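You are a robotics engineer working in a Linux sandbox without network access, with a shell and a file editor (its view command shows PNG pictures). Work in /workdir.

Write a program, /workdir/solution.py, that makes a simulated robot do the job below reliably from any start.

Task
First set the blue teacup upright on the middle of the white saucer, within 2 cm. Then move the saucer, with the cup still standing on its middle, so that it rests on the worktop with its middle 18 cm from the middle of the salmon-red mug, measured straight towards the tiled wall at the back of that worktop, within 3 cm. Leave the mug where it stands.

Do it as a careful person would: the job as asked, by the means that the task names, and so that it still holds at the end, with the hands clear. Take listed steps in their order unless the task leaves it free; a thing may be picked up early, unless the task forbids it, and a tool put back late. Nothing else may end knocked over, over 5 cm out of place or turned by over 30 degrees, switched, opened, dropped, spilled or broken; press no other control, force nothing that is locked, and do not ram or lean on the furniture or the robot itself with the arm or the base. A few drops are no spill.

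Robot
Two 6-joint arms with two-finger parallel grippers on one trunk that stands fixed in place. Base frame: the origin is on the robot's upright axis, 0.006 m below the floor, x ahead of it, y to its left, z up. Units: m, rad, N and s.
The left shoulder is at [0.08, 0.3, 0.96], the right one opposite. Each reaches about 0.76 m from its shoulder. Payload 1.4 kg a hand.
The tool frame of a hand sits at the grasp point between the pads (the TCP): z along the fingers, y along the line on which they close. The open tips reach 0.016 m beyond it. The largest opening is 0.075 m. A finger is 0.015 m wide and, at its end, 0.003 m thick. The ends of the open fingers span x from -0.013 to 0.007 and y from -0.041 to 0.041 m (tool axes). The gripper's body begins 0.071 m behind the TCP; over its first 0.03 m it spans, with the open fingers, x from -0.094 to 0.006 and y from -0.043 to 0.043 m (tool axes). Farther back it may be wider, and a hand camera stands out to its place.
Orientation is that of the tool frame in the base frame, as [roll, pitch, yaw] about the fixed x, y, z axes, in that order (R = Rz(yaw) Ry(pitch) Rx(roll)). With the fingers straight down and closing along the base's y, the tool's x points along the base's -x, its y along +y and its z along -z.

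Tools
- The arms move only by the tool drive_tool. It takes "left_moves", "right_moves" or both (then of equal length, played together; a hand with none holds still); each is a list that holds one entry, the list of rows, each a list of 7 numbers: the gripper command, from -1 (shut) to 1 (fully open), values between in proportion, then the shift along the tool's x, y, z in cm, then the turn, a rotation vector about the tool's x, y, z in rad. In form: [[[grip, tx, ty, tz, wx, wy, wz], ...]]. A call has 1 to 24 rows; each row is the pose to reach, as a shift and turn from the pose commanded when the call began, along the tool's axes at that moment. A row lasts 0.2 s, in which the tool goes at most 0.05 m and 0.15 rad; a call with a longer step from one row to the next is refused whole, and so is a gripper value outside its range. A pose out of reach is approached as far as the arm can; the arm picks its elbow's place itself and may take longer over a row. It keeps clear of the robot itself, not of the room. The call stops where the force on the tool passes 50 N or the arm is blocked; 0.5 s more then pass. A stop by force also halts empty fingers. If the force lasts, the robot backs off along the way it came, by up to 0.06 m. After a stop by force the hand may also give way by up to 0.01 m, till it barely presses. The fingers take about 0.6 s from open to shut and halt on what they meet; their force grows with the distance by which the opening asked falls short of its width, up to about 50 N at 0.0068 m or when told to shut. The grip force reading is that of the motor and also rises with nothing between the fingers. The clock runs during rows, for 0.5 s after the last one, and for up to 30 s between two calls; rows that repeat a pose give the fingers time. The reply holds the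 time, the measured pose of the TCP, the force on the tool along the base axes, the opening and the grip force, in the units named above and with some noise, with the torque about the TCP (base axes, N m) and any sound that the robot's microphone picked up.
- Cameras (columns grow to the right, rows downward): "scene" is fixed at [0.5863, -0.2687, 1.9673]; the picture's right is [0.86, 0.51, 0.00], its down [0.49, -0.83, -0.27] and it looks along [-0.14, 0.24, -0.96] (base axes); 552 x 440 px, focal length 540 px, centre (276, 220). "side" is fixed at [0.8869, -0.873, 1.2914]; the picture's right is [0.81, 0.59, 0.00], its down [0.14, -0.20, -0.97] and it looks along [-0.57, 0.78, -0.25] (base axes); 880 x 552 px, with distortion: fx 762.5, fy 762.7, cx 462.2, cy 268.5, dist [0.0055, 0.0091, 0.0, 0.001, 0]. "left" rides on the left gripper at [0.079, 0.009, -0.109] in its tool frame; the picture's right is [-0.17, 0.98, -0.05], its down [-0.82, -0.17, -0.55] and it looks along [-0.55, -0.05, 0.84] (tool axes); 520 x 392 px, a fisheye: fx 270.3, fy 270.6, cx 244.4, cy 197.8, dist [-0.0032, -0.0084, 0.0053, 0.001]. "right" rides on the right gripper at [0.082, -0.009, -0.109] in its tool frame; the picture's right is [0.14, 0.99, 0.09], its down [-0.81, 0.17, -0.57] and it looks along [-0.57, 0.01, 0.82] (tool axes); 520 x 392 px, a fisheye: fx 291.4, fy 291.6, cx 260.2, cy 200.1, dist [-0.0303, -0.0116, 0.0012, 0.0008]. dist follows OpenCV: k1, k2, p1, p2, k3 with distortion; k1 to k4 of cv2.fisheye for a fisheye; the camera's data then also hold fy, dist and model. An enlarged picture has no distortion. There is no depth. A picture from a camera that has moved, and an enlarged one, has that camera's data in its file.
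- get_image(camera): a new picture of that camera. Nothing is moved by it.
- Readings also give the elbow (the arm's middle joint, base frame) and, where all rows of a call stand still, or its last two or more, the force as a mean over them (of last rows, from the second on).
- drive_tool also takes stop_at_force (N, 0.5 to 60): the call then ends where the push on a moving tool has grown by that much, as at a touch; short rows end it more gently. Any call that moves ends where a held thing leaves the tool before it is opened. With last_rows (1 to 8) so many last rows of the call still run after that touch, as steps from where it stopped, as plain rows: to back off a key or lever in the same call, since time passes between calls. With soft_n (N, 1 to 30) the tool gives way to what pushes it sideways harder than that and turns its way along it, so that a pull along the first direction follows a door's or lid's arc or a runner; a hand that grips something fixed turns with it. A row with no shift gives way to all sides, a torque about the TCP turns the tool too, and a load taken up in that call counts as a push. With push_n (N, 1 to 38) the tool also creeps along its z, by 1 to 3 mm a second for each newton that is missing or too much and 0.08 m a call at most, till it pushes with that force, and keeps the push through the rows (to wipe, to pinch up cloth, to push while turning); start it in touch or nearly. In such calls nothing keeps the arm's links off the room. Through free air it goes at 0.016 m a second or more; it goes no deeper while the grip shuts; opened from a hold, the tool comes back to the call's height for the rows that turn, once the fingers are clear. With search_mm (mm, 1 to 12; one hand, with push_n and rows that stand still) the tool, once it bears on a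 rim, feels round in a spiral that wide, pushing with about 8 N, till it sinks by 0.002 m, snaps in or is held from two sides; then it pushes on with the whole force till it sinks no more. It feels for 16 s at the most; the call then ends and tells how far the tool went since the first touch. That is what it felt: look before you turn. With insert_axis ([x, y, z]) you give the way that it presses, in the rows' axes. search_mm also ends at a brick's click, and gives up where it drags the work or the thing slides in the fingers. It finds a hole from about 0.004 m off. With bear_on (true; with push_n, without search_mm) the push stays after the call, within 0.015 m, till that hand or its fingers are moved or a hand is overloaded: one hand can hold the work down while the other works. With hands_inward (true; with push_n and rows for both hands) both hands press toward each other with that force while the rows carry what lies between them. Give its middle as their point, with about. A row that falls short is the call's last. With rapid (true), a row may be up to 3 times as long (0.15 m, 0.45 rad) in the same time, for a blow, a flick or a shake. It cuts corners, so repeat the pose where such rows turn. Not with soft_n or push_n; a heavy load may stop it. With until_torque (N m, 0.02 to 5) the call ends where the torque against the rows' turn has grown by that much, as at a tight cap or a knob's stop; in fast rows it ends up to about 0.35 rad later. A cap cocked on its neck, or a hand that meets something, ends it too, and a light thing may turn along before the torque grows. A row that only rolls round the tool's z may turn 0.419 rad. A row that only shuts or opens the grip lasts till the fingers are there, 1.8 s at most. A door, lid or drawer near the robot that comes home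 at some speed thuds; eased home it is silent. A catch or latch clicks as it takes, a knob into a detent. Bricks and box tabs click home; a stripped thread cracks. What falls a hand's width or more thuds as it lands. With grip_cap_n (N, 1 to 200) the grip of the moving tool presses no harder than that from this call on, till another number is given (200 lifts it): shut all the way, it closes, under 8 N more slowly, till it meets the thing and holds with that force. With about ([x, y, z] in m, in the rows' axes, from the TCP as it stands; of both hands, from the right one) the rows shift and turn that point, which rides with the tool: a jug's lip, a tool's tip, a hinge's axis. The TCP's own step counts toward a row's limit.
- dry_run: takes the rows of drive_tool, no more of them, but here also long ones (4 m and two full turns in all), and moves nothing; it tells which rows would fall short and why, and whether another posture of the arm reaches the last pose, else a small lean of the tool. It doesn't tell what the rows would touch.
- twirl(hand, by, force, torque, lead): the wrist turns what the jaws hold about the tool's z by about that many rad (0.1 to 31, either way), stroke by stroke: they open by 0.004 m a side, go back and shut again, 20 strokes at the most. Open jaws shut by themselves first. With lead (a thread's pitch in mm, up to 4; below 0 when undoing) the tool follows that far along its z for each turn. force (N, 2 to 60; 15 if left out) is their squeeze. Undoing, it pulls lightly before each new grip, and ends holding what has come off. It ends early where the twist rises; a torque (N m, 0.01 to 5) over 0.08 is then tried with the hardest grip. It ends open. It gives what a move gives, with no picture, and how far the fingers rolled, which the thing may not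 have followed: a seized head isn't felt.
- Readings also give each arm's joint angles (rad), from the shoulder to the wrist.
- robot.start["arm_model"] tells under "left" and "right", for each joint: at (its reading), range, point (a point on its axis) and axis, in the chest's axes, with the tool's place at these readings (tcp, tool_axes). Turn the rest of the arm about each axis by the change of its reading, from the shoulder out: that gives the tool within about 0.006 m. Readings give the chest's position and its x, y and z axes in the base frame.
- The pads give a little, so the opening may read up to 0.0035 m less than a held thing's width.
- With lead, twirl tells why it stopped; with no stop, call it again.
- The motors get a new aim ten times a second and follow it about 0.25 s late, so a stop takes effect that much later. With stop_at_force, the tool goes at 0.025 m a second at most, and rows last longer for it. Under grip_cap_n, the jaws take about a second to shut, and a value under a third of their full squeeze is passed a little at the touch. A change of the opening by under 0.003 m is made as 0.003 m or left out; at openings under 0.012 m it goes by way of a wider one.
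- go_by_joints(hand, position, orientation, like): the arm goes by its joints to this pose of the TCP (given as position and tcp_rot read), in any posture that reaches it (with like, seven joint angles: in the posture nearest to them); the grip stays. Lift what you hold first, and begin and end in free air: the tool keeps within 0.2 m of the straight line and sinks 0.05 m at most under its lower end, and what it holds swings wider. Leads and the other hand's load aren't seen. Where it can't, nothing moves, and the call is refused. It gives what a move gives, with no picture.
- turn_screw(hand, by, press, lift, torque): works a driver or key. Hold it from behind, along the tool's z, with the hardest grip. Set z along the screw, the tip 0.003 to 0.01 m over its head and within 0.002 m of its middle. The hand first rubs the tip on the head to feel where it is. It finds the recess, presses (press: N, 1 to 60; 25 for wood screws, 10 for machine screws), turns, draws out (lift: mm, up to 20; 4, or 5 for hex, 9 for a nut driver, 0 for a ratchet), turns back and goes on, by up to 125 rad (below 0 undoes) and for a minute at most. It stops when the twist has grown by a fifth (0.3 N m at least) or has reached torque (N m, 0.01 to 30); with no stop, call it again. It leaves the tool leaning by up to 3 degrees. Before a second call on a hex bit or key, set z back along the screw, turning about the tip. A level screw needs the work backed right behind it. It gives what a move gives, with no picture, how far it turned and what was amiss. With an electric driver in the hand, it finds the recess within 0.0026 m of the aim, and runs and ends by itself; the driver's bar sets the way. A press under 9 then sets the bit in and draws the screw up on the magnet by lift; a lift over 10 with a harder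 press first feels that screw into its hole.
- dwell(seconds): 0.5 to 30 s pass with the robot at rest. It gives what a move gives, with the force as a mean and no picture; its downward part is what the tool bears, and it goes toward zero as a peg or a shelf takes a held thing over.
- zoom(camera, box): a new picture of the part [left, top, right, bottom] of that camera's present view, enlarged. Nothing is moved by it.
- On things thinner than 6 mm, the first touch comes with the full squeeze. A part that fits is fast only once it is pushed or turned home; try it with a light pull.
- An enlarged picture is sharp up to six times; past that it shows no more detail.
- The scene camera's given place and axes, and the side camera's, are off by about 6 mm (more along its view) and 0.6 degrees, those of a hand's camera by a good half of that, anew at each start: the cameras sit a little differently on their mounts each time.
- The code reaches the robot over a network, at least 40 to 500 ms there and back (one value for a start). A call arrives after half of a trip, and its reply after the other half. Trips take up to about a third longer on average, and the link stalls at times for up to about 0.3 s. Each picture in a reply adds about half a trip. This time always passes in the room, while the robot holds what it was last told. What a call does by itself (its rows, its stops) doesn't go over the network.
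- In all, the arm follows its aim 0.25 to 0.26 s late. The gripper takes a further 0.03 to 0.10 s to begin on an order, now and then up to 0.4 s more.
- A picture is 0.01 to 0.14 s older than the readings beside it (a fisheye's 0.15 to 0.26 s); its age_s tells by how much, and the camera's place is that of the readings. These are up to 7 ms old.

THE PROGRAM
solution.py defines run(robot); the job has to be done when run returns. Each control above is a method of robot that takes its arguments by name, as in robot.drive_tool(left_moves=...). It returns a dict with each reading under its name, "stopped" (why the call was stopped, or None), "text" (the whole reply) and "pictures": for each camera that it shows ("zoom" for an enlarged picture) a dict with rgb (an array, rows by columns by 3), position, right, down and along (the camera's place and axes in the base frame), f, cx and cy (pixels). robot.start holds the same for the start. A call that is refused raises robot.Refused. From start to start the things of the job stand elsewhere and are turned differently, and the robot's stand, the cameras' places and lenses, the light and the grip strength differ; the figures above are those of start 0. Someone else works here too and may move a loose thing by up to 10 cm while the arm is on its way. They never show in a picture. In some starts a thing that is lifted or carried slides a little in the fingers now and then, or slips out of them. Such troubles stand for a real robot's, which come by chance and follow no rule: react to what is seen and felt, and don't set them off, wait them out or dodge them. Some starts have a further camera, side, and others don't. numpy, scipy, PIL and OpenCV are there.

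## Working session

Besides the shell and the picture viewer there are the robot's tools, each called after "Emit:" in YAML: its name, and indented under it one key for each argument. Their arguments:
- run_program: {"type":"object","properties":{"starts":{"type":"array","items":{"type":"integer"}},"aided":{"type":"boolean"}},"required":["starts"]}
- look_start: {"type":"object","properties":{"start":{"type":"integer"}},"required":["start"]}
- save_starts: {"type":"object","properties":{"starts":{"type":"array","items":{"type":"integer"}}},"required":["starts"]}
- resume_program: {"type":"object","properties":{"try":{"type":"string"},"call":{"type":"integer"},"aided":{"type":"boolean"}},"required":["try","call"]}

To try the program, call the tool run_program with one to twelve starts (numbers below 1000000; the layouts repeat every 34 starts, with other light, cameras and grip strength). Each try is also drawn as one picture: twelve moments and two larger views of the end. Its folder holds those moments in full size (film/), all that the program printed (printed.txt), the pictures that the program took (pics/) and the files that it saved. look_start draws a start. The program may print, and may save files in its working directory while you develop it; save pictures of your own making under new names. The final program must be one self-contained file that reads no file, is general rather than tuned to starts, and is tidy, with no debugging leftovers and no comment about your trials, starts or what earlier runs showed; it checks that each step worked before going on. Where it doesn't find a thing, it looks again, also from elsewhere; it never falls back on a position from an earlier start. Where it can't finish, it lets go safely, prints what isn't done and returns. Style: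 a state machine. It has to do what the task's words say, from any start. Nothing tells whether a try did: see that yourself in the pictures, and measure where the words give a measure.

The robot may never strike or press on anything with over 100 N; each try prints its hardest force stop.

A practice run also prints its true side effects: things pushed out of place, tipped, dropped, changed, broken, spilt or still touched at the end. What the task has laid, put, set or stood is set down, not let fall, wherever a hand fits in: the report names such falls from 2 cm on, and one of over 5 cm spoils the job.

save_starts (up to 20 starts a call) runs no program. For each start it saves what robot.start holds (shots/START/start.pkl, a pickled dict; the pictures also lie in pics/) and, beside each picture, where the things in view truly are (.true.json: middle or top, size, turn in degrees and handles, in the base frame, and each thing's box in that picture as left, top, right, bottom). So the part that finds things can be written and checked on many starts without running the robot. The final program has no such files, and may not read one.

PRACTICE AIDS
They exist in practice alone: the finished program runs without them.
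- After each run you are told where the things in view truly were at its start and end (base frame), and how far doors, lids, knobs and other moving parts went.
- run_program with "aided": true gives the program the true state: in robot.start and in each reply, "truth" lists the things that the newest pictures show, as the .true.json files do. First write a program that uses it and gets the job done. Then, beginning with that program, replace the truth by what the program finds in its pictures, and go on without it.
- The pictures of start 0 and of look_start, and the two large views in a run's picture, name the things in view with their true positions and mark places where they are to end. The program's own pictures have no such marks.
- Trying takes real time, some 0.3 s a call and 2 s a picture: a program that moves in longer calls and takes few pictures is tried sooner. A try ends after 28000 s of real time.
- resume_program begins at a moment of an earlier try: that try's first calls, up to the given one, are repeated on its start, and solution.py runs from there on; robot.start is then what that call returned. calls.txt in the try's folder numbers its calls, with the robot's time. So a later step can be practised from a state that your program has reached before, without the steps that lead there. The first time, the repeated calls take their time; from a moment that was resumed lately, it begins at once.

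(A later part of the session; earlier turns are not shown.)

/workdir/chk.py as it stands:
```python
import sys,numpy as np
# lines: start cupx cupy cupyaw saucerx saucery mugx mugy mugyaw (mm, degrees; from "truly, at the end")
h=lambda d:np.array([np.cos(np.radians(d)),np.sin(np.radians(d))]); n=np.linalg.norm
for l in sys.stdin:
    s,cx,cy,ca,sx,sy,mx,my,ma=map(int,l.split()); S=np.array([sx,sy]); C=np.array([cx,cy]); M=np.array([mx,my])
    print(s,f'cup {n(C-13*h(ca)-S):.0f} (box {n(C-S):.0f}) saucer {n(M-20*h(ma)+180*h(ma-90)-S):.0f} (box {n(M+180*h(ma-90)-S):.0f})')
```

Emit:
run_program:
  starts: [274,275,276,277,278,279,280,281,282,283,284,285]

```text
start 274: the program ran to its end; ended at 97 s after 60 calls; force stops 0; side effects: none; picture: runs/063_start274/film.png
truly, at the start (base frame, m): teacup middle [0.704, -0.182, 0.937], turned -84.0 degrees; saucer middle [0.527, -0.077, 0.916], turned -92.0 degrees; deep worktop top [0.858, -0.111, 0.906], turned -93.0 degrees; mug middle [0.429, 0.193, 0.956], turned 87.0 degrees; teaspoon middle [0.576, -0.532, 0.913], turned 37.0 degrees; top drawer unit drawer middle [0.524, -0.427, 0.775], slid to 0.0 (shut 0.0, open 0.475); trivet middle [0.634, -0.358, 0.915], turned -56.0 degrees
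truly, at the end (base frame, m): teacup middle [0.622, 0.16, 0.943], turned -10.0 degrees; saucer middle [0.612, 0.165, 0.916], turned -73.0 degrees; deep worktop top [0.858, -0.111, 0.906], turned -93.0 degrees; mug middle [0.429, 0.193, 0.956], turned 87.0 degrees; top drawer unit drawer middle [0.524, -0.427, 0.775], slid to 0.0 (shut 0.0, open 0.475); trivet middle [0.634, -0.358, 0.915], turned -56.0 degrees; teaspoon middle [0.576, -0.532, 0.913], turned 37.0 degrees
truly, parts that move: top drawer unit drawer slides from 0 (shut) to 475 (open) mm: 0 at the start, 0 to 0 on the way, 0 at the end; second drawer unit drawer slides from 0 (shut) to 475 (open) mm: 0 at the start, 0 to 0 on the way, 0 at the end
Done: the cup stands on the saucer, and the saucer behind the mug.

start 275: the program ran to its end; ended at 114 s after 65 calls; force stops 0; side effects: none; picture: runs/063_start275/film.png
truly, at the start (base frame, m): teacup middle [0.744, 0.012, 0.942], turned -71.0 degrees; saucer middle [0.507, -0.114, 0.921], turned 55.0 degrees; deep worktop top [0.912, 0.044, 0.912], turned -91.0 degrees; mug middle [0.494, 0.202, 0.963], turned 89.0 degrees; top drawer unit drawer middle [0.586, -0.28, 0.78], slid to 0.0 (shut 0.0, open 0.475); condiment bottle middle [0.592, 0.364, 1.028], turned 104.0 degrees; second drawer unit drawer middle [0.586, -0.28, 0.637], slid to 0.0 (shut 0.0, open 0.475); lid middle [0.592, 0.364, 1.139], turned 104.0 degrees; teaspoon middle [0.664, -0.375, 0.919], turned -23.0 degrees; right crockery cupboard door middle [0.4, 0.193, 0.512], turned to 0.0 degrees (shut 0.0, open 108.0); trivet middle [0.709, -0.238, 0.92], turned -85.0 degrees; left crockery cupboard door middle [0.408, 0.522, 0.512], turned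 to 0.0 degrees (shut 0.0, open 108.0)
truly, at the end (base frame, m): teacup middle [0.69, 0.169, 0.949], turned -20.0 degrees; saucer middle [0.677, 0.176, 0.921], turned 66.0 degrees; deep worktop top [0.912, 0.044, 0.912], turned -91.0 degrees; mug middle [0.494, 0.202, 0.963], turned 89.0 degrees; condiment bottle middle [0.592, 0.364, 1.028], turned 104.0 degrees; lid middle [0.592, 0.364, 1.139], turned 104.0 degrees; top drawer unit drawer middle [0.586, -0.28, 0.78], slid to 0.0 (shut 0.0, open 0.475)
truly, parts that move: top drawer unit drawer slides from 0 (shut) to 475 (open) mm: 0 at the start, 0 to 0 on the way, 0 at the end; second drawer unit drawer slides from 0 (shut) to 475 (open) mm: 0 at the start, 0 to 0 on the way, 0 at the end; right crockery cupboard door turns from 0 (shut) to 108 (open) degrees: 0 at the start, 0 to 0 on the way, 0 at the end; left crockery cupboard door turns from 0 (shut) to 108 (open) degrees: 0 at the start, 0 to 0 on the way, 0 at the end
Done: the cup stands on the saucer, and the saucer behind the mug.

start 276: the program ran to its end; ended at 122 s after 63 calls; force stops 0; side effects: none; picture: runs/063_start276/film.png
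truly, at the start (base frame, m): teacup middle [0.653, -0.133, 0.938], turned -87.0 degrees; saucer middle [0.514, -0.128, 0.917], turned 103.0 degrees; deep worktop top [0.926, -0.082, 0.907], turned -95.0 degrees; mug middle [0.504, 0.213, 0.956], turned 85.0 degrees; top drawer unit drawer middle [0.58, -0.385, 0.776], slid to 0.0 (shut 0.0, open 0.475); box grater middle [0.564, 0.427, 1.025], turned 148.0 degrees; second drawer unit drawer middle [0.58, -0.385, 0.632], slid to 0.0 (shut 0.0, open 0.475); trivet middle [0.702, -0.307, 0.916], turned -111.0 degrees; left crockery cupboard door middle [0.452, 0.425, 0.508], turned to 0.0 degrees (shut 0.0, open 108.0); side plate middle [0.572, 0.283, 0.539], turned -103.0 degrees; right crockery cupboard door middle [0.423, 0.098, 0.508], turned to 0.0 degrees (shut 0.0, open 108.0)
truly, at the end (base frame, m): teacup middle [0.684, 0.172, 0.944], turned -61.0 degrees; saucer middle [0.679, 0.181, 0.917], turned 113.0 degrees; deep worktop top [0.926, -0.082, 0.907], turned -95.0 degrees; mug middle [0.504, 0.213, 0.956], turned 85.0 degrees; box grater middle [0.564, 0.427, 1.025], turned 148.0 degrees; top drawer unit drawer middle [0.58, -0.385, 0.776], slid to 0.0 (shut 0.0, open 0.475)
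truly, parts that move: top drawer unit drawer slides from 0 (shut) to 475 (open) mm: 0 at the start, 0 to 0 on the way, 0 at the end; second drawer unit drawer slides from 0 (shut) to 475 (open) mm: 0 at the start, 0 to 0 on the way, 0 at the end; left crockery cupboard door turns from 0 (shut) to 108 (open) degrees: 0 at the start, 0 to 0 on the way, 0 at the end; right crockery cupboard door turns from 0 (shut) to 108 (open) degrees: 0 at the start, 0 to 0 on the way, 0 at the end
Done: the cup stands on the saucer, and the saucer behind the mug.

start 277: the program ran to its end; ended at 131 s after 70 calls; force stops 0; side effects: none; picture: runs/063_start277/film.png
truly, at the start (base frame, m): teacup middle [0.694, -0.073, 0.933], turned -107.0 degrees; saucer middle [0.459, -0.083, 0.912], turned -145.0 degrees; deep worktop top [0.851, -0.07, 0.902], turned -90.0 degrees; mug middle [0.411, 0.213, 0.952], turned 90.0 degrees; lid middle [0.481, 0.361, 0.996], turned -61.0 degrees; spice jar middle [0.481, 0.361, 0.952], turned -61.0 degrees; condiment bottle middle [0.504, -0.335, 1.018], turned 158.0 degrees; lid middle [0.504, -0.335, 1.129], turned 158.0 degrees; teaspoon middle [0.585, -0.538, 0.909], turned 3.0 degrees; top drawer unit drawer middle [0.531, -0.401, 0.771], slid to 0.0 (shut 0.0, open 0.475)
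truly, at the end (base frame, m): teacup middle [0.601, 0.204, 0.939], turned 49.0 degrees; saucer middle [0.593, 0.194, 0.912], turned -56.0 degrees; deep worktop top [0.851, -0.07, 0.902], turned -90.0 degrees; mug middle [0.411, 0.213, 0.952], turned 90.0 degrees; lid middle [0.481, 0.361, 0.996], turned -61.0 degrees; spice jar middle [0.481, 0.361, 0.952], turned -61.0 degrees; condiment bottle middle [0.504, -0.335, 1.018], turned 158.0 degrees; lid middle [0.504, -0.335, 1.129], turned 158.0 degrees; top drawer unit drawer middle [0.531, -0.401, 0.771], slid to 0.0 (shut 0.0, open 0.475)
truly, parts that move: top drawer unit drawer slides from 0 (shut) to 475 (open) mm: 0 at the start, 0 to 0 on the way, 0 at the end; right crockery cupboard door turns from 0 (shut) to 108 (open) degrees: 0 at the start, 0 to 0 on the way, 0 at the end
pinch_cup: the cup has been moved
Done: the cup stands on the saucer, and the saucer behind the mug.

start 278: the program ran to its end; ended at 120 s after 67 calls; force stops 0; side effects: none; picture: runs/063_start278/film.png
truly, at the start (base frame, m): teacup middle [0.631, -0.105, 0.948], turned -103.0 degrees; saucer middle [0.489, -0.125, 0.927], turned 170.0 degrees; deep worktop top [0.861, -0.048, 0.917], turned -95.0 degrees; lid middle [0.528, 0.267, 1.011], turned -154.0 degrees; spice jar middle [0.528, 0.267, 0.967], turned -154.0 degrees; beer bottle middle [0.472, -0.351, 1.057], turned 143.0 degrees; mug middle [0.48, 0.124, 0.967], turned 85.0 degrees; beer bottle cap middle [0.472, -0.351, 1.192], turned 143.0 degrees; juice glass middle [0.583, -0.565, 0.958], turned -92.0 degrees; top drawer unit drawer middle [0.516, -0.353, 0.786], slid to 0.0 (shut 0.0, open 0.475); teaspoon middle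 [0.61, -0.477, 0.924], turned -4.0 degrees
truly, at the end (base frame, m): teacup middle [0.657, 0.086, 0.954], turned -89.0 degrees; saucer middle [0.656, 0.092, 0.927], turned -161.0 degrees; deep worktop top [0.861, -0.048, 0.917], turned -95.0 degrees; beer bottle middle [0.472, -0.351, 1.057], turned 143.0 degrees; beer bottle cap middle [0.472, -0.351, 1.192], turned 143.0 degrees; lid middle [0.528, 0.267, 1.011], turned -154.0 degrees; spice jar middle [0.528, 0.267, 0.967], turned -154.0 degrees; mug middle [0.48, 0.124, 0.967], turned 85.0 degrees; top drawer unit drawer middle [0.516, -0.353, 0.786], slid to 0.0 (shut 0.0, open 0.475); trivet middle [0.659, -0.33, 0.926], turned -105.0 degrees; juice glass middle [0.583, -0.565, 0.958], turned -92.0 degrees
truly, parts that move: top drawer unit drawer slides from 0 (shut) to 475 (open) mm: 0 at the start, 0 to 0 on the way, 0 at the end; second drawer unit drawer slides from 0 (shut) to 475 (open) mm: 0 at the start, 0 to 0 on the way, 0 at the end
pinch_cup: the cup is not where it was
Done: the cup stands on the saucer, and the saucer behind the mug.

start 279: the program ran to its end; ended at 88 s after 56 calls; force stops 0; side effects: none; picture: runs/063_start279/film.png
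truly, at the start (base frame, m): teacup middle [0.615, -0.1, 0.936], turned -91.0 degrees; saucer middle [0.458, -0.203, 0.915], turned 13.0 degrees; deep worktop top [0.843, -0.099, 0.905], turned -91.0 degrees; mug middle [0.408, -0.012, 0.954], turned 89.0 degrees; top drawer unit drawer middle [0.52, -0.427, 0.774], slid to 0.0 (shut 0.0, open 0.475); teaspoon middle [0.574, -0.544, 0.912], turned 1.0 degrees; trivet middle [0.645, -0.325, 0.914], turned -44.0 degrees
truly, at the end (base frame, m): teacup middle [0.591, -0.037, 0.942], turned -65.0 degrees; saucer middle [0.585, -0.029, 0.915], turned 54.0 degrees; deep worktop top [0.843, -0.099, 0.905], turned -91.0 degrees; mug middle [0.408, -0.012, 0.954], turned 89.0 degrees; top drawer unit drawer middle [0.52, -0.427, 0.774], slid to 0.0 (shut 0.0, open 0.475); trivet middle [0.645, -0.325, 0.914], turned -44.0 degrees
truly, parts that move: top drawer unit drawer slides from 0 (shut) to 475 (open) mm: 0 at the start, 0 to 0 on the way, 0 at the end; second drawer unit drawer slides from 0 (shut) to 475 (open) mm: 0 at the start, 0 to 0 on the way, 0 at the end
Done: the cup stands on the saucer, and the saucer behind the mug.

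start 280: the program ran to its end; ended at 105 s after 60 calls; force stops 0; side effects: none; picture: runs/063_start280/film.png
truly, at the start (base frame, m): teacup middle [0.686, 0.004, 0.938], turned -89.0 degrees; saucer middle [0.511, -0.061, 0.917], turned -16.0 degrees; deep worktop top [0.902, -0.02, 0.907], turned -90.0 degrees; mug middle [0.489, 0.219, 0.956], turned 90.0 degrees; box grater middle [0.535, 0.416, 1.025], turned -94.0 degrees; top drawer unit drawer middle [0.583, -0.352, 0.776], slid to 0.0 (shut 0.0, open 0.475); second drawer unit drawer middle [0.583, -0.352, 0.632], slid to 0.0 (shut 0.0, open 0.475); left crockery cupboard door middle [0.386, 0.445, 0.508], turned to 0.0 degrees (shut 0.0, open 108.0); trivet middle [0.718, -0.234, 0.916], turned -94.0 degrees; right crockery cupboard door middle [0.386, 0.116, 0.508], turned to 0.0 degrees (shut 0.0, open 108.0); juice glass middle [0.675, -0.545, 0.948], turned -70.0 degrees
truly, at the end (base frame, m): teacup middle [0.684, 0.193, 0.944], turned -52.0 degrees; saucer middle [0.674, 0.2, 0.917], turned -16.0 degrees; deep worktop top [0.902, -0.02, 0.907], turned -90.0 degrees; mug middle [0.489, 0.219, 0.956], turned 90.0 degrees; box grater middle [0.535, 0.416, 1.025], turned -94.0 degrees; top drawer unit drawer middle [0.583, -0.352, 0.776], slid to 0.0 (shut 0.0, open 0.475)
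truly, parts that move: top drawer unit drawer slides from 0 (shut) to 475 (open) mm: 0 at the start, 0 to 0 on the way, 0 at the end; second drawer unit drawer slides from 0 (shut) to 475 (open) mm: 0 at the start, 0 to 0 on the way, 0 at the end; left crockery cupboard door turns from 0 (shut) to 108 (open) degrees: 0 at the start, 0 to 0 on the way, 0 at the end; right crockery cupboard door turns from 0 (shut) to 108 (open) degrees: 0 at the start, 0 to 0 on the way, 0 at the end
Done: the cup stands on the saucer, and the saucer behind the mug.

start 281: the program ran to its end; ended at 101 s after 58 calls; force stops 0; side effects: none; picture: runs/063_start281/film.png
truly, at the start (base frame, m): teacup middle [0.642, -0.028, 0.934], turned -90.0 degrees; saucer middle [0.468, -0.052, 0.913], turned 84.0 degrees; deep worktop top [0.836, -0.047, 0.903], turned -90.0 degrees; mug middle [0.429, 0.179, 0.951], turned 90.0 degrees; top drawer unit drawer middle [0.521, -0.382, 0.772], slid to 0.0 (shut 0.0, open 0.475); teaspoon middle [0.598, -0.498, 0.91], turned -2.0 degrees
truly, at the end (base frame, m): teacup middle [0.618, 0.151, 0.94], turned -49.0 degrees; saucer middle [0.611, 0.161, 0.913], turned 83.0 degrees; deep worktop top [0.836, -0.047, 0.903], turned -90.0 degrees; mug middle [0.429, 0.179, 0.951], turned 90.0 degrees; top drawer unit drawer middle [0.521, -0.382, 0.772], slid to 0.0 (shut 0.0, open 0.475)
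truly, parts that move: top drawer unit drawer slides from 0 (shut) to 475 (open) mm: 0 at the start, 0 to 0 on the way, 0 at the end; second drawer unit drawer slides from 0 (shut) to 475 (open) mm: 0 at the start, 0 to 0 on the way, 0 at the end
Done: the cup stands on the saucer, and the saucer behind the mug.

start 282: the program ran to its end; ended at 120 s after 60 calls; force stops 0; side effects: none; picture: runs/063_start282/film.png
truly, at the start (base frame, m): teacup middle [0.767, -0.023, 0.948], turned -75.0 degrees; saucer middle [0.478, -0.047, 0.927], turned 128.0 degrees; deep worktop top [0.858, 0.012, 0.917], turned -86.0 degrees; mug middle [0.404, 0.2, 0.963], turned 94.0 degrees; coffee jar lid middle [0.491, 0.422, 1.025], turned -77.0 degrees; coffee jar middle [0.491, 0.422, 0.976], turned -77.0 degrees; top drawer unit drawer middle [0.561, -0.34, 0.786], slid to 0.0 (shut 0.0, open 0.475); teaspoon middle [0.626, -0.412, 0.924], turned 38.0 degrees
truly, at the end (base frame, m): teacup middle [0.593, 0.206, 0.954], turned 25.0 degrees; saucer middle [0.582, 0.2, 0.927], turned 150.0 degrees; deep worktop top [0.858, 0.012, 0.917], turned -86.0 degrees; mug middle [0.404, 0.2, 0.963], turned 94.0 degrees; coffee jar lid middle [0.491, 0.422, 1.025], turned -77.0 degrees; coffee jar middle [0.491, 0.422, 0.976], turned -77.0 degrees; top drawer unit drawer middle [0.561, -0.34, 0.786], slid to 0.0 (shut 0.0, open 0.475); teaspoon middle [0.626, -0.412, 0.924], turned 38.0 degrees
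truly, parts that move: top drawer unit drawer slides from 0 (shut) to 475 (open) mm: 0 at the start, 0 to 0 on the way, 0 at the end; second drawer unit drawer slides from 0 (shut) to 475 (open) mm: 0 at the start, 0 to 0 on the way, 0 at the end
Done: the cup stands on the saucer, and the saucer behind the mug.

start 283: the program ran to its end; ended at 97 s after 57 calls; force stops 0; side effects: none; picture: runs/063_start283/film.png
truly, at the start (base frame, m): teacup middle [0.702, -0.156, 0.942], turned -82.0 degrees; saucer middle [0.515, -0.077, 0.921], turned 27.0 degrees; deep worktop top [0.854, -0.155, 0.911], turned -94.0 degrees; mug middle [0.495, 0.116, 0.96], turned 86.0 degrees; top drawer unit drawer middle [0.512, -0.463, 0.78], slid to 0.0 (shut 0.0, open 0.475); teaspoon middle [0.574, -0.538, 0.918], turned -24.0 degrees; trivet middle [0.627, -0.397, 0.92], turned -130.0 degrees; juice glass middle [0.607, -0.643, 0.952], turned -46.0 degrees
truly, at the end (base frame, m): teacup middle [0.683, 0.085, 0.948], turned -26.0 degrees; saucer middle [0.672, 0.09, 0.921], turned 48.0 degrees; deep worktop top [0.854, -0.155, 0.911], turned -94.0 degrees; mug middle [0.495, 0.116, 0.96], turned 86.0 degrees; top drawer unit drawer middle [0.512, -0.463, 0.78], slid to 0.0 (shut 0.0, open 0.475); trivet middle [0.627, -0.397, 0.92], turned -130.0 degrees
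truly, parts that move: top drawer unit drawer slides from 0 (shut) to 475 (open) mm: 0 at the start, 0 to 0 on the way, 0 at the end; right crockery cupboard door turns from 0 (shut) to 108 (open) degrees: 0 at the start, 0 to 0 on the way, 0 at the end
Done: the cup stands on the saucer, and the saucer behind the mug.

start 284: the program ran to its end; ended at 106 s after 60 calls; force stops 0; side effects: none; picture: runs/063_start284/film.png
truly, at the start (base frame, m): teacup middle [0.674, -0.165, 0.931], turned -99.0 degrees; saucer middle [0.507, -0.144, 0.91], turned 19.0 degrees; deep worktop top [0.867, -0.118, 0.9], turned -93.0 degrees; lid middle [0.527, 0.294, 0.995], turned -41.0 degrees; tumbler middle [0.433, -0.379, 0.946], turned -77.0 degrees; spice jar middle [0.527, 0.294, 0.95], turned -41.0 degrees; mug middle [0.444, 0.101, 0.948], turned 87.0 degrees; top drawer unit drawer middle [0.534, -0.435, 0.769], slid to 0.0 (shut 0.0, open 0.475); teaspoon middle [0.634, -0.493, 0.907], turned -18.0 degrees; juice glass middle [0.613, -0.674, 0.941], turned -145.0 degrees
truly, at the end (base frame, m): teacup middle [0.63, 0.077, 0.937], turned -1.0 degrees; saucer middle [0.619, 0.079, 0.91], turned 59.0 degrees; deep worktop top [0.867, -0.118, 0.9], turned -93.0 degrees; tumbler middle [0.433, -0.379, 0.946], turned -77.0 degrees; lid middle [0.527, 0.294, 0.995], turned -41.0 degrees; spice jar middle [0.527, 0.294, 0.95], turned -41.0 degrees; mug middle [0.444, 0.101, 0.948], turned 87.0 degrees; top drawer unit drawer middle [0.534, -0.435, 0.769], slid to 0.0 (shut 0.0, open 0.475); trivet middle [0.655, -0.353, 0.909], turned -101.0 degrees
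truly, parts that move: top drawer unit drawer slides from 0 (shut) to 475 (open) mm: 0 at the start, 0 to 0 on the way, 0 at the end; second drawer unit drawer slides from 0 (shut) to 475 (open) mm: 0 at the start, 0 to 0 on the way, 0 at the end
Done: the cup stands on the saucer, and the saucer behind the mug.

start 285: the program ran to its end; ended at 88 s after 58 calls; force stops 0; side effects: none; picture: runs/063_start285/film.png
truly, at the start (base frame, m): teacup middle [0.622, -0.109, 0.945], turned -88.0 degrees; saucer middle [0.466, -0.176, 0.924], turned -121.0 degrees; deep worktop top [0.836, -0.082, 0.914], turned -90.0 degrees; box grater middle [0.407, -0.413, 1.032], turned 110.0 degrees; olive oil bottle middle [0.507, 0.235, 1.058], turned 41.0 degrees; lid middle [0.507, 0.235, 1.195], turned 41.0 degrees; mug middle [0.433, 0.037, 0.959], turned 90.0 degrees; teaspoon middle [0.562, -0.508, 0.921], turned 52.0 degrees; juice glass middle [0.583, -0.587, 0.955], turned -122.0 degrees; top drawer unit drawer middle [0.515, -0.412, 0.783], slid to 0.0 (shut 0.0, open 0.475); trivet middle [0.616, -0.293, 0.923], turned -76.0 degrees
truly, at the end (base frame, m): teacup middle [0.617, 0.018, 0.951], turned -42.0 degrees; saucer middle [0.61, 0.024, 0.924], turned -70.0 degrees; deep worktop top [0.836, -0.082, 0.914], turned -90.0 degrees; box grater middle [0.407, -0.413, 1.032], turned 110.0 degrees; olive oil bottle middle [0.507, 0.235, 1.058], turned 41.0 degrees; lid middle [0.507, 0.235, 1.195], turned 41.0 degrees; mug middle [0.433, 0.037, 0.959], turned 90.0 degrees; top drawer unit drawer middle [0.515, -0.412, 0.783], slid to 0.0 (shut 0.0, open 0.475); trivet middle [0.616, -0.293, 0.923], turned -76.0 degrees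; teaspoon middle [0.562, -0.508, 0.921], turned 52.0 degrees
truly, parts that move: top drawer unit drawer slides from 0 (shut) to 475 (open) mm: 0 at the start, 0 to 0 on the way, 0 at the end; second drawer unit drawer slides from 0 (shut) to 475 (open) mm: 0 at the start, 0 to 0 on the way, 0 at the end
Done: the cup stands on the saucer, and the saucer behind the mug.
```

```bash
cd /workdir && python chk.py <<'E'
274 622 160 -10 612 165 429 193 87
275 690 169 -20 677 176 494 202 89
276 684 172 -61 679 181 504 213 85
277 601 204 49 593 194 411 213 90
278 657 86 -89 656 92 480 124 85
279 591 -37 -65 585 -29 408 -12 89
280 684 193 -52 674 200 489 219 90
281 618 151 -49 611 161 429 179 90
282 593 206 25 582 200 404 200 94
283 683 85 -26 672 90 495 116 86
284 630 77 -1 619 79 444 101 87
285 617 18 -42 610 24 433 37 90
E
```

```text
274 cup 4 (box 11) saucer 5 (box 19)
275 cup 3 (box 15) saucer 4 (box 23)
276 cup 3 (box 10) saucer 4 (box 17)
277 cup 1 (box 13) saucer 2 (box 19)
278 cup 7 (box 6) saucer 4 (box 17)
279 cup 4 (box 10) saucer 7 (box 14)
280 cup 4 (box 12) saucer 5 (box 20)
281 cup 2 (box 12) saucer 3 (box 18)
282 cup 1 (box 13) saucer 8 (box 13)
283 cup 1 (box 12) saucer 7 (box 14)
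284 cup 3 (box 11) saucer 8 (box 13)
285 cup 4 (box 9) saucer 8 (box 13)
```

View /workdir/runs/063_start277/film.png

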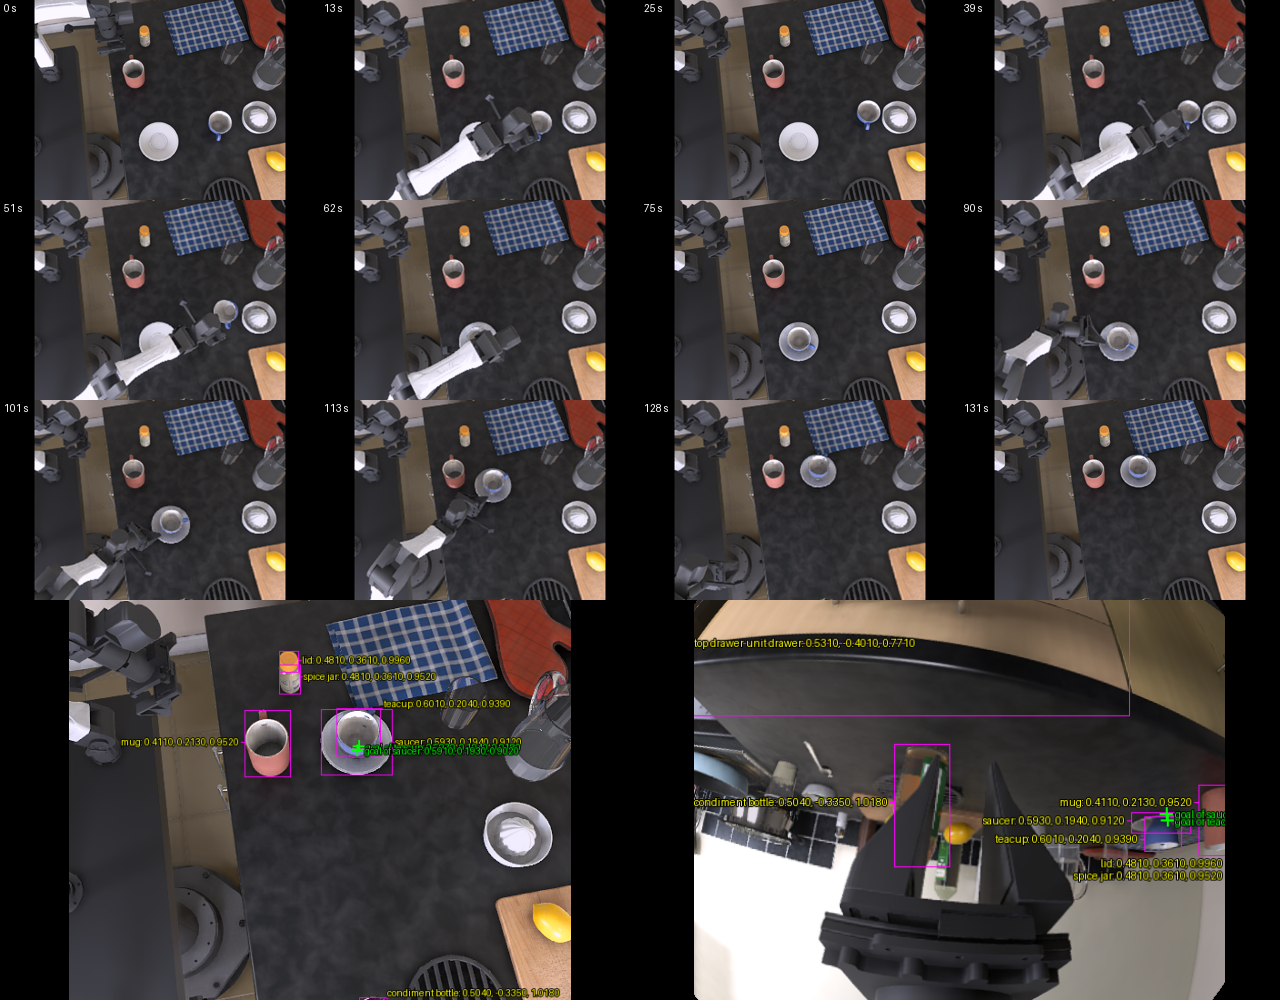

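Emit:
run_program:
  starts: [286,287,288,289,290,291,292,293,294,295,296]

```text
start 286: the program ran to its end; ended at 108 s after 62 calls; force stops 0; side effects: none; picture: runs/064_start286/film.png
truly, at the start (base frame, m): teacup middle [0.741, -0.053, 0.948], turned -100.0 degrees; saucer middle [0.494, -0.103, 0.927], turned 53.0 degrees; deep worktop top [0.895, -0.044, 0.917], turned -85.0 degrees; top drawer unit drawer middle [0.604, -0.4, 0.786], slid to 0.0 (shut 0.0, open 0.475); mug middle [0.441, 0.18, 0.965], turned 95.0 degrees; trivet middle [0.69, -0.36, 0.926], turned -32.0 degrees; second drawer unit drawer middle [0.604, -0.4, 0.642], slid to 0.0 (shut 0.0, open 0.475)
truly, at the end (base frame, m): teacup middle [0.626, 0.172, 0.954], turned -60.0 degrees; saucer middle [0.618, 0.181, 0.927], turned 84.0 degrees; deep worktop top [0.895, -0.044, 0.917], turned -85.0 degrees; mug middle [0.441, 0.18, 0.965], turned 95.0 degrees
truly, parts that move: top drawer unit drawer slides from 0 (shut) to 475 (open) mm: 0 at the start, 0 to 0 on the way, 0 at the end; second drawer unit drawer slides from 0 (shut) to 475 (open) mm: 0 at the start, 0 to 0 on the way, 0 at the end; right crockery cupboard door turns from 0 (shut) to 108 (open) degrees: 0 at the start, 0 to 0 on the way, 0 at the end
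Done: the cup stands on the saucer, and the saucer behind the mug.

start 287: the program ran to its end; ended at 121 s after 63 calls; force stops 0; side effects: none; picture: runs/064_start287/film.png
truly, at the start (base frame, m): teacup middle [0.664, -0.077, 0.938], turned -101.0 degrees; saucer middle [0.501, -0.269, 0.917], turned -158.0 degrees; deep worktop top [0.89, -0.12, 0.907], turned -94.0 degrees; kitchen roll middle [0.454, -0.528, 1.026], turned 179.0 degrees; box grater middle [0.555, 0.27, 1.025], turned 139.0 degrees; mug middle [0.459, 0.055, 0.951], turned 86.0 degrees; top drawer unit drawer middle [0.548, -0.427, 0.776], slid to 0.0 (shut 0.0, open 0.475); teaspoon middle [0.61, -0.51, 0.914], turned 46.0 degrees
truly, at the end (base frame, m): teacup middle [0.648, 0.03, 0.944], turned -13.0 degrees; saucer middle [0.635, 0.031, 0.917], turned -116.0 degrees; deep worktop top [0.89, -0.12, 0.907], turned -94.0 degrees; kitchen roll middle [0.454, -0.528, 1.026], turned 179.0 degrees; box grater middle [0.555, 0.27, 1.025], turned 139.0 degrees; mug middle [0.459, 0.055, 0.951], turned 86.0 degrees; top drawer unit drawer middle [0.548, -0.427, 0.776], slid to 0.0 (shut 0.0, open 0.475)
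truly, parts that move: top drawer unit drawer slides from 0 (shut) to 475 (open) mm: 0 at the start, 0 to 0 on the way, 0 at the end; second drawer unit drawer slides from 0 (shut) to 475 (open) mm: 0 at the start, 0 to 0 on the way, 0 at the end
Done: the cup stands on the saucer, and the saucer behind the mug.

start 288: the program ran to its end; ended at 89 s after 57 calls; force stops 0; side effects: none; picture: runs/064_start288/film.png
truly, at the start (base frame, m): teacup middle [0.646, -0.017, 0.949], turned -94.0 degrees; saucer middle [0.486, -0.068, 0.928], turned -100.0 degrees; deep worktop top [0.876, -0.038, 0.918], turned -85.0 degrees; bag of flour middle [0.473, 0.346, 1.012], turned 41.0 degrees; top drawer unit drawer middle [0.588, -0.396, 0.787], slid to 0.0 (shut 0.0, open 0.475); mug middle [0.415, 0.17, 0.965], turned 95.0 degrees; second drawer unit drawer middle [0.588, -0.396, 0.643], slid to 0.0 (shut 0.0, open 0.475); trivet middle [0.685, -0.339, 0.927], turned -48.0 degrees
truly, at the end (base frame, m): teacup middle [0.605, 0.163, 0.955], turned -44.0 degrees; saucer middle [0.595, 0.171, 0.928], turned -70.0 degrees; deep worktop top [0.876, -0.038, 0.918], turned -85.0 degrees; mug middle [0.415, 0.17, 0.965], turned 95.0 degrees; bag of flour middle [0.473, 0.346, 1.012], turned 41.0 degrees; top drawer unit drawer middle [0.588, -0.396, 0.787], slid to 0.0 (shut 0.0, open 0.475)
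truly, parts that move: top drawer unit drawer slides from 0 (shut) to 475 (open) mm: 0 at the start, 0 to 0 on the way, 0 at the end; second drawer unit drawer slides from 0 (shut) to 475 (open) mm: 0 at the start, 0 to 0 on the way, 0 at the end; right crockery cupboard door turns from 0 (shut) to 108 (open) degrees: 0 at the start, 0 to 0 on the way, 0 at the end
Done: the cup stands on the saucer, and the saucer behind the mug.

start 289: the program ran to its end; ended at 101 s after 60 calls; force stops 0; side effects: none; picture: runs/064_start289/film.png
truly, at the start (base frame, m): teacup middle [0.705, -0.069, 0.942], turned -90.0 degrees; saucer middle [0.504, -0.153, 0.921], turned -168.0 degrees; deep worktop top [0.852, -0.104, 0.911], turned -90.0 degrees; tumbler middle [0.386, -0.387, 0.957], turned 58.0 degrees; mug middle [0.406, 0.171, 0.957], turned 90.0 degrees; box grater middle [0.492, 0.414, 1.029], turned 178.0 degrees; top drawer unit drawer middle [0.532, -0.434, 0.78], slid to 0.0 (shut 0.0, open 0.475); juice glass middle [0.603, -0.657, 0.952], turned -149.0 degrees; teaspoon middle [0.646, -0.512, 0.918], turned -47.0 degrees; trivet middle [0.641, -0.305, 0.92], turned -58.0 degrees
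truly, at the end (base frame, m): teacup middle [0.597, 0.152, 0.948], turned -7.0 degrees; saucer middle [0.584, 0.152, 0.921], turned -99.0 degrees; deep worktop top [0.852, -0.104, 0.911], turned -90.0 degrees; tumbler middle [0.386, -0.387, 0.957], turned 58.0 degrees; mug middle [0.406, 0.171, 0.957], turned 90.0 degrees; box grater middle [0.492, 0.414, 1.029], turned 178.0 degrees; top drawer unit drawer middle [0.532, -0.434, 0.78], slid to 0.0 (shut 0.0, open 0.475); trivet middle [0.641, -0.305, 0.92], turned -58.0 degrees
truly, parts that move: top drawer unit drawer slides from 0 (shut) to 475 (open) mm: 0 at the start, 0 to 0 on the way, 0 at the end; second drawer unit drawer slides from 0 (shut) to 475 (open) mm: 0 at the start, 0 to 0 on the way, 0 at the end; right crockery cupboard door turns from 0 (shut) to 108 (open) degrees: 0 at the start, 0 to 0 on the way, 0 at the end
Done: the cup stands on the saucer, and the saucer behind the mug.

start 290: the program ran to its end; ended at 110 s after 55 calls; force stops 0; side effects: none; picture: runs/064_start290/film.png
truly, at the start (base frame, m): teacup middle [0.675, -0.008, 0.936], turned -96.0 degrees; saucer middle [0.477, -0.091, 0.915], turned -30.0 degrees; deep worktop top [0.867, -0.065, 0.905], turned -96.0 degrees; box grater middle [0.531, 0.327, 1.023], turned 144.0 degrees; squash bottle middle [0.466, -0.349, 1.019], turned -30.0 degrees; squash bottle cap middle [0.466, -0.349, 1.129], turned -30.0 degrees; mug middle [0.445, 0.089, 0.955], turned 84.0 degrees; juice glass middle [0.564, -0.578, 0.947], turned -151.0 degrees; top drawer unit drawer middle [0.515, -0.361, 0.774], slid to 0.0 (shut 0.0, open 0.475); teaspoon middle [0.647, -0.469, 0.912], turned -51.0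 degrees
truly, at the end (base frame, m): teacup middle [0.635, 0.042, 0.943], turned -46.0 degrees; saucer middle [0.625, 0.052, 0.915], turned 19.0 degrees; deep worktop top [0.867, -0.065, 0.905], turned -96.0 degrees; squash bottle middle [0.466, -0.349, 1.019], turned -30.0 degrees; squash bottle cap middle [0.466, -0.349, 1.129], turned -30.0 degrees; box grater middle [0.531, 0.327, 1.023], turned 144.0 degrees; mug middle [0.445, 0.089, 0.955], turned 84.0 degrees; top drawer unit drawer middle [0.515, -0.361, 0.774], slid to 0.0 (shut 0.0, open 0.475); trivet middle [0.633, -0.28, 0.914], turned -95.0 degrees; juice glass middle [0.564, -0.578, 0.947], turned -151.0 degrees
truly, parts that move: top drawer unit drawer slides from 0 (shut) to 475 (open) mm: 0 at the start, 0 to 0 on the way, 0 at the end; second drawer unit drawer slides from 0 (shut) to 475 (open) mm: 0 at the start, 0 to 0 on the way, 0 at the end
Done: the cup stands on the saucer, and the saucer behind the mug.

start 291: the program ran to its end; ended at 112 s after 64 calls; force stops 0; side effects: none; picture: runs/064_start291/film.png
truly, at the start (base frame, m): teacup middle [0.755, -0.135, 0.947], turned -91.0 degrees; saucer middle [0.522, -0.036, 0.926], turned -74.0 degrees; deep worktop top [0.914, -0.064, 0.916], turned -87.0 degrees; mug middle [0.469, 0.153, 0.963], turned 93.0 degrees; spice jar middle [0.519, -0.238, 0.966], turned 111.0 degrees; lid middle [0.519, -0.238, 1.011], turned 111.0 degrees; potato masher middle [0.532, 0.321, 1.033], turned 179.0 degrees; top drawer unit drawer middle [0.611, -0.41, 0.785], slid to 0.0 (shut 0.0, open 0.475); left crockery cupboard door middle [0.377, 0.377, 0.517], turned to 0.0 degrees (shut 0.0, open 108.0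); second drawer unit drawer middle [0.611, -0.41, 0.642], slid to 0.0 (shut 0.0, open 0.475); trivet middle [0.729, -0.312, 0.925], turned -67.0 degrees; right crockery cupboard door middle [0.392, 0.048, 0.517], turned to 0.0 degrees (shut 0.0, open 108.0); teaspoon middle [0.682, -0.501, 0.923], turned 1.0 degrees
truly, at the end (base frame, m): teacup middle [0.662, 0.157, 0.954], turned 1.0 degrees; saucer middle [0.649, 0.149, 0.926], turned -15.0 degrees; deep worktop top [0.914, -0.064, 0.916], turned -87.0 degrees; lid middle [0.519, -0.238, 1.011], turned 111.0 degrees; mug middle [0.469, 0.153, 0.963], turned 93.0 degrees; spice jar middle [0.519, -0.238, 0.966], turned 111.0 degrees; potato masher middle [0.532, 0.321, 1.033], turned 179.0 degrees
truly, parts that move: top drawer unit drawer slides from 0 (shut) to 475 (open) mm: 0 at the start, 0 to 0 on the way, 0 at the end; left crockery cupboard door turns from 0 (shut) to 108 (open) degrees: 0 at the start, 0 to 0 on the way, 0 at the end; second drawer unit drawer slides from 0 (shut) to 475 (open) mm: 0 at the start, 0 to 0 on the way, 0 at the end; right crockery cupboard door turns from 0 (shut) to 108 (open) degrees: 0 at the start, 0 to 0 on the way, 0 at the end
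Done: the cup stands on the saucer, and the saucer behind the mug.

start 292: the program ran to its end; ended at 126 s after 68 calls; force stops 0; side effects: none; picture: runs/064_start292/film.png
truly, at the start (base frame, m): teacup middle [0.707, 0.023, 0.948], turned -88.0 degrees; saucer middle [0.497, -0.081, 0.927], turned 61.0 degrees; deep worktop top [0.882, 0.031, 0.917], turned -96.0 degrees; condiment bottle middle [0.497, 0.353, 1.034], turned -87.0 degrees; lid middle [0.497, 0.353, 1.145], turned -87.0 degrees; mug middle [0.497, 0.198, 0.962], turned 84.0 degrees; oven temperature dial middle [0.493, -0.726, 0.82], turned to 0.0 degrees (shut 0.0, open 270.0); juice glass middle [0.647, -0.419, 0.958], turned -109.0 degrees; top drawer unit drawer middle [0.53, -0.264, 0.786], slid to 0.0 (shut 0.0, open 0.475)
truly, at the end (base frame, m): teacup middle [0.669, 0.152, 0.954], turned -91.0 degrees; saucer middle [0.672, 0.164, 0.927], turned 80.0 degrees; deep worktop top [0.882, 0.031, 0.917], turned -96.0 degrees; condiment bottle middle [0.497, 0.353, 1.034], turned -87.0 degrees; lid middle [0.497, 0.353, 1.145], turned -87.0 degrees; mug middle [0.497, 0.198, 0.962], turned 84.0 degrees; top drawer unit drawer middle [0.53, -0.264, 0.786], slid to 0.0 (shut 0.0, open 0.475); juice glass middle [0.647, -0.419, 0.958], turned -109.0 degrees
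truly, parts that move: oven temperature dial turns from 0 (shut) to 270 (open) degrees: 0 at the start, 0 to 0 on the way, 0 at the end; top drawer unit drawer slides from 0 (shut) to 475 (open) mm: 0 at the start, 0 to 0 on the way, 0 at the end; second drawer unit drawer slides from 0 (shut) to 475 (open) mm: 0 at the start, 0 to 0 on the way, 0 at the end
pinch_cup: the cup is not where it was
Done: the cup stands on the saucer, and the saucer behind the mug.

start 293: the program ran to its end; ended at 166 s after 103 calls; force stops 0; side effects: none; picture: runs/064_start293/film.png
truly, at the start (base frame, m): teacup middle [0.671, -0.026, 0.934], turned -102.0 degrees; saucer middle [0.515, -0.142, 0.913], turned 89.0 degrees; deep worktop top [0.874, -0.013, 0.903], turned -84.0 degrees; kitchen roll middle [0.442, 0.409, 1.021], turned 173.0 degrees; bag of flour middle [0.502, -0.457, 0.997], turned 164.0 degrees; top drawer unit drawer middle [0.591, -0.376, 0.772], slid to 0.0 (shut 0.0, open 0.475); mug middle [0.437, 0.203, 0.952], turned 96.0 degrees; second drawer unit drawer middle [0.591, -0.376, 0.628], slid to 0.0 (shut 0.0, open 0.475); trivet middle [0.691, -0.234, 0.912], turned -74.0 degrees; teaspoon middle [0.698, -0.433, 0.91], turned 17.0 degrees; condiment bottle middle [0.551, 0.048, 1.02], turned 19.0 degrees
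truly, at the end (base frame, m): teacup middle [0.618, 0.186, 0.94], turned -77.0 degrees; saucer middle [0.614, 0.198, 0.913], turned 147.0 degrees; deep worktop top [0.874, -0.013, 0.903], turned -84.0 degrees; kitchen roll middle [0.442, 0.409, 1.021], turned 173.0 degrees; mug middle [0.437, 0.203, 0.952], turned 96.0 degrees; bag of flour middle [0.502, -0.457, 0.997], turned 164.0 degrees; condiment bottle middle [0.551, 0.048, 1.02], turned 19.0 degrees; lid middle [0.551, 0.048, 1.131], turned 19.0 degrees
truly, parts that move: top drawer unit drawer slides from 0 (shut) to 475 (open) mm: 0 at the start, 0 to 0 on the way, 0 at the end; second drawer unit drawer slides from 0 (shut) to 475 (open) mm: 0 at the start, 0 to 0 on the way, 0 at the end
Done: the cup stands on the saucer, and the saucer behind the mug.

start 294: the program ran to its end; ended at 103 s after 60 calls; force stops 0; side effects: none; picture: runs/064_start294/film.png
truly, at the start (base frame, m): teacup middle [0.698, -0.133, 0.937], turned -86.0 degrees; saucer middle [0.477, -0.154, 0.916], turned 158.0 degrees; deep worktop top [0.866, -0.157, 0.906], turned -94.0 degrees; squash bottle middle [0.438, -0.361, 1.02], turned -38.0 degrees; squash bottle cap middle [0.438, -0.361, 1.129], turned -38.0 degrees; mug middle [0.432, 0.057, 0.951], turned 86.0 degrees; top drawer unit drawer middle [0.526, -0.466, 0.775], slid to 0.0 (shut 0.0, open 0.475); trivet middle [0.633, -0.376, 0.915], turned -76.0 degrees
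truly, at the end (base frame, m): teacup middle [0.611, 0.017, 0.943], turned -88.0 degrees; saucer middle [0.611, 0.028, 0.916], turned -153.0 degrees; deep worktop top [0.866, -0.157, 0.906], turned -94.0 degrees; squash bottle middle [0.438, -0.361, 1.02], turned -38.0 degrees; squash bottle cap middle [0.438, -0.361, 1.129], turned -38.0 degrees; mug middle [0.432, 0.057, 0.951], turned 86.0 degrees; trivet middle [0.633, -0.376, 0.915], turned -76.0 degrees; top drawer unit drawer middle [0.526, -0.466, 0.775], slid to 0.0 (shut 0.0, open 0.475)
truly, parts that move: top drawer unit drawer slides from 0 (shut) to 475 (open) mm: 0 at the start, 0 to 0 on the way, 0 at the end; second drawer unit drawer slides from 0 (shut) to 475 (open) mm: 0 at the start, 0 to 0 on the way, 0 at the end
Done: the cup stands on the saucer, and the saucer behind the mug.

start 295: the program ran to its end; ended at 118 s after 59 calls; force stops 0; side effects: none; picture: runs/064_start295/film.png
truly, at the start (base frame, m): teacup middle [0.728, -0.051, 0.94], turned -82.0 degrees; saucer middle [0.56, 0.049, 0.919], turned 169.0 degrees; deep worktop top [0.865, 0.041, 0.91], turned -83.0 degrees; top drawer unit drawer middle [0.589, -0.326, 0.778], slid to 0.0 (shut 0.0, open 0.475); mug middle [0.446, 0.243, 0.958], turned 97.0 degrees; trivet middle [0.659, -0.268, 0.918], turned -74.0 degrees; second drawer unit drawer middle [0.589, -0.326, 0.635], slid to 0.0 (shut 0.0, open 0.475)
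truly, at the end (base frame, m): teacup middle [0.633, 0.242, 0.947], turned -34.0 degrees; saucer middle [0.628, 0.245, 0.919], turned -152.0 degrees; deep worktop top [0.865, 0.041, 0.91], turned -83.0 degrees; mug middle [0.446, 0.243, 0.958], turned 97.0 degrees; top drawer unit drawer middle [0.589, -0.326, 0.778], slid to 0.0 (shut 0.0, open 0.475); trivet middle [0.659, -0.268, 0.918], turned -74.0 degrees
truly, parts that move: top drawer unit drawer slides from 0 (shut) to 475 (open) mm: 0 at the start, 0 to 0 on the way, 0 at the end; second drawer unit drawer slides from 0 (shut) to 475 (open) mm: 0 at the start, 0 to 0 on the way, 0 at the end
Done: the cup stands on the saucer, and the saucer behind the mug.

start 296: the program ran to its end; ended at 165 s after 81 calls; force stops 0; side effects: none; picture: runs/064_start296/film.png
truly, at the start (base frame, m): teacup middle [0.656, -0.071, 0.948], turned -104.0 degrees; saucer middle [0.51, -0.073, 0.927], turned -86.0 degrees; deep worktop top [0.876, -0.077, 0.917], turned -93.0 degrees; mug middle [0.496, 0.193, 0.964], turned 87.0 degrees; top drawer unit drawer middle [0.539, -0.39, 0.786], slid to 0.0 (shut 0.0, open 0.475); juice glass middle [0.624, -0.581, 0.959], turned -41.0 degrees; teaspoon middle [0.64, -0.469, 0.924], turned -48.0 degrees
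truly, at the end (base frame, m): teacup middle [0.686, 0.166, 0.955], turned -7.0 degrees; saucer middle [0.674, 0.164, 0.927], turned -67.0 degrees; deep worktop top [0.876, -0.077, 0.917], turned -93.0 degrees; mug middle [0.496, 0.193, 0.964], turned 87.0 degrees; top drawer unit drawer middle [0.539, -0.39, 0.786], slid to 0.0 (shut 0.0, open 0.475)
truly, parts that move: top drawer unit drawer slides from 0 (shut) to 475 (open) mm: 0 at the start, 0 to 0 on the way, 0 at the end; second drawer unit drawer slides from 0 (shut) to 475 (open) mm: 0 at the start, 0 to 0 on the way, 0 at the end
carry_cup: stopped in row 11 (right hand): the held thing left the tool; the commanded pose is now the measured one
Done: the cup stands on the saucer, and the saucer behind the mug.
```

```bash
cd /workdir && python chk.py <<'E'
286 626 172 -60 618 181 441 180 95
287 648 30 -13 635 31 459 55 86
288 605 163 -44 595 171 415 170 95
289 597 152 -7 584 152 406 171 90
290 635 42 -46 625 52 445 89 84
291 662 157 1 649 149 469 153 93
292 669 152 -91 672 164 497 198 84
293 618 186 -77 614 198 437 203 96
294 611 17 -88 611 28 432 57 86
295 633 242 -34 628 245 446 243 97
296 686 166 -7 674 164 496 193 87
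E
```

```text
286 cup 3 (box 12) saucer 7 (box 15)
287 cup 2 (box 13) saucer 9 (box 12)
288 cup 1 (box 13) saucer 5 (box 15)
289 cup 2 (box 13) saucer 2 (box 19)
290 cup 1 (box 14) saucer 4 (box 18)
291 cup 8 (box 15) saucer 7 (box 13)
292 cup 3 (box 12) saucer 5 (box 16)
293 cup 1 (box 13) saucer 6 (box 24)
294 cup 2 (box 11) saucer 4 (box 16)
295 cup 7 (box 6) saucer 1 (box 20)
296 cup 4 (box 12) saucer 1 (box 20)
```

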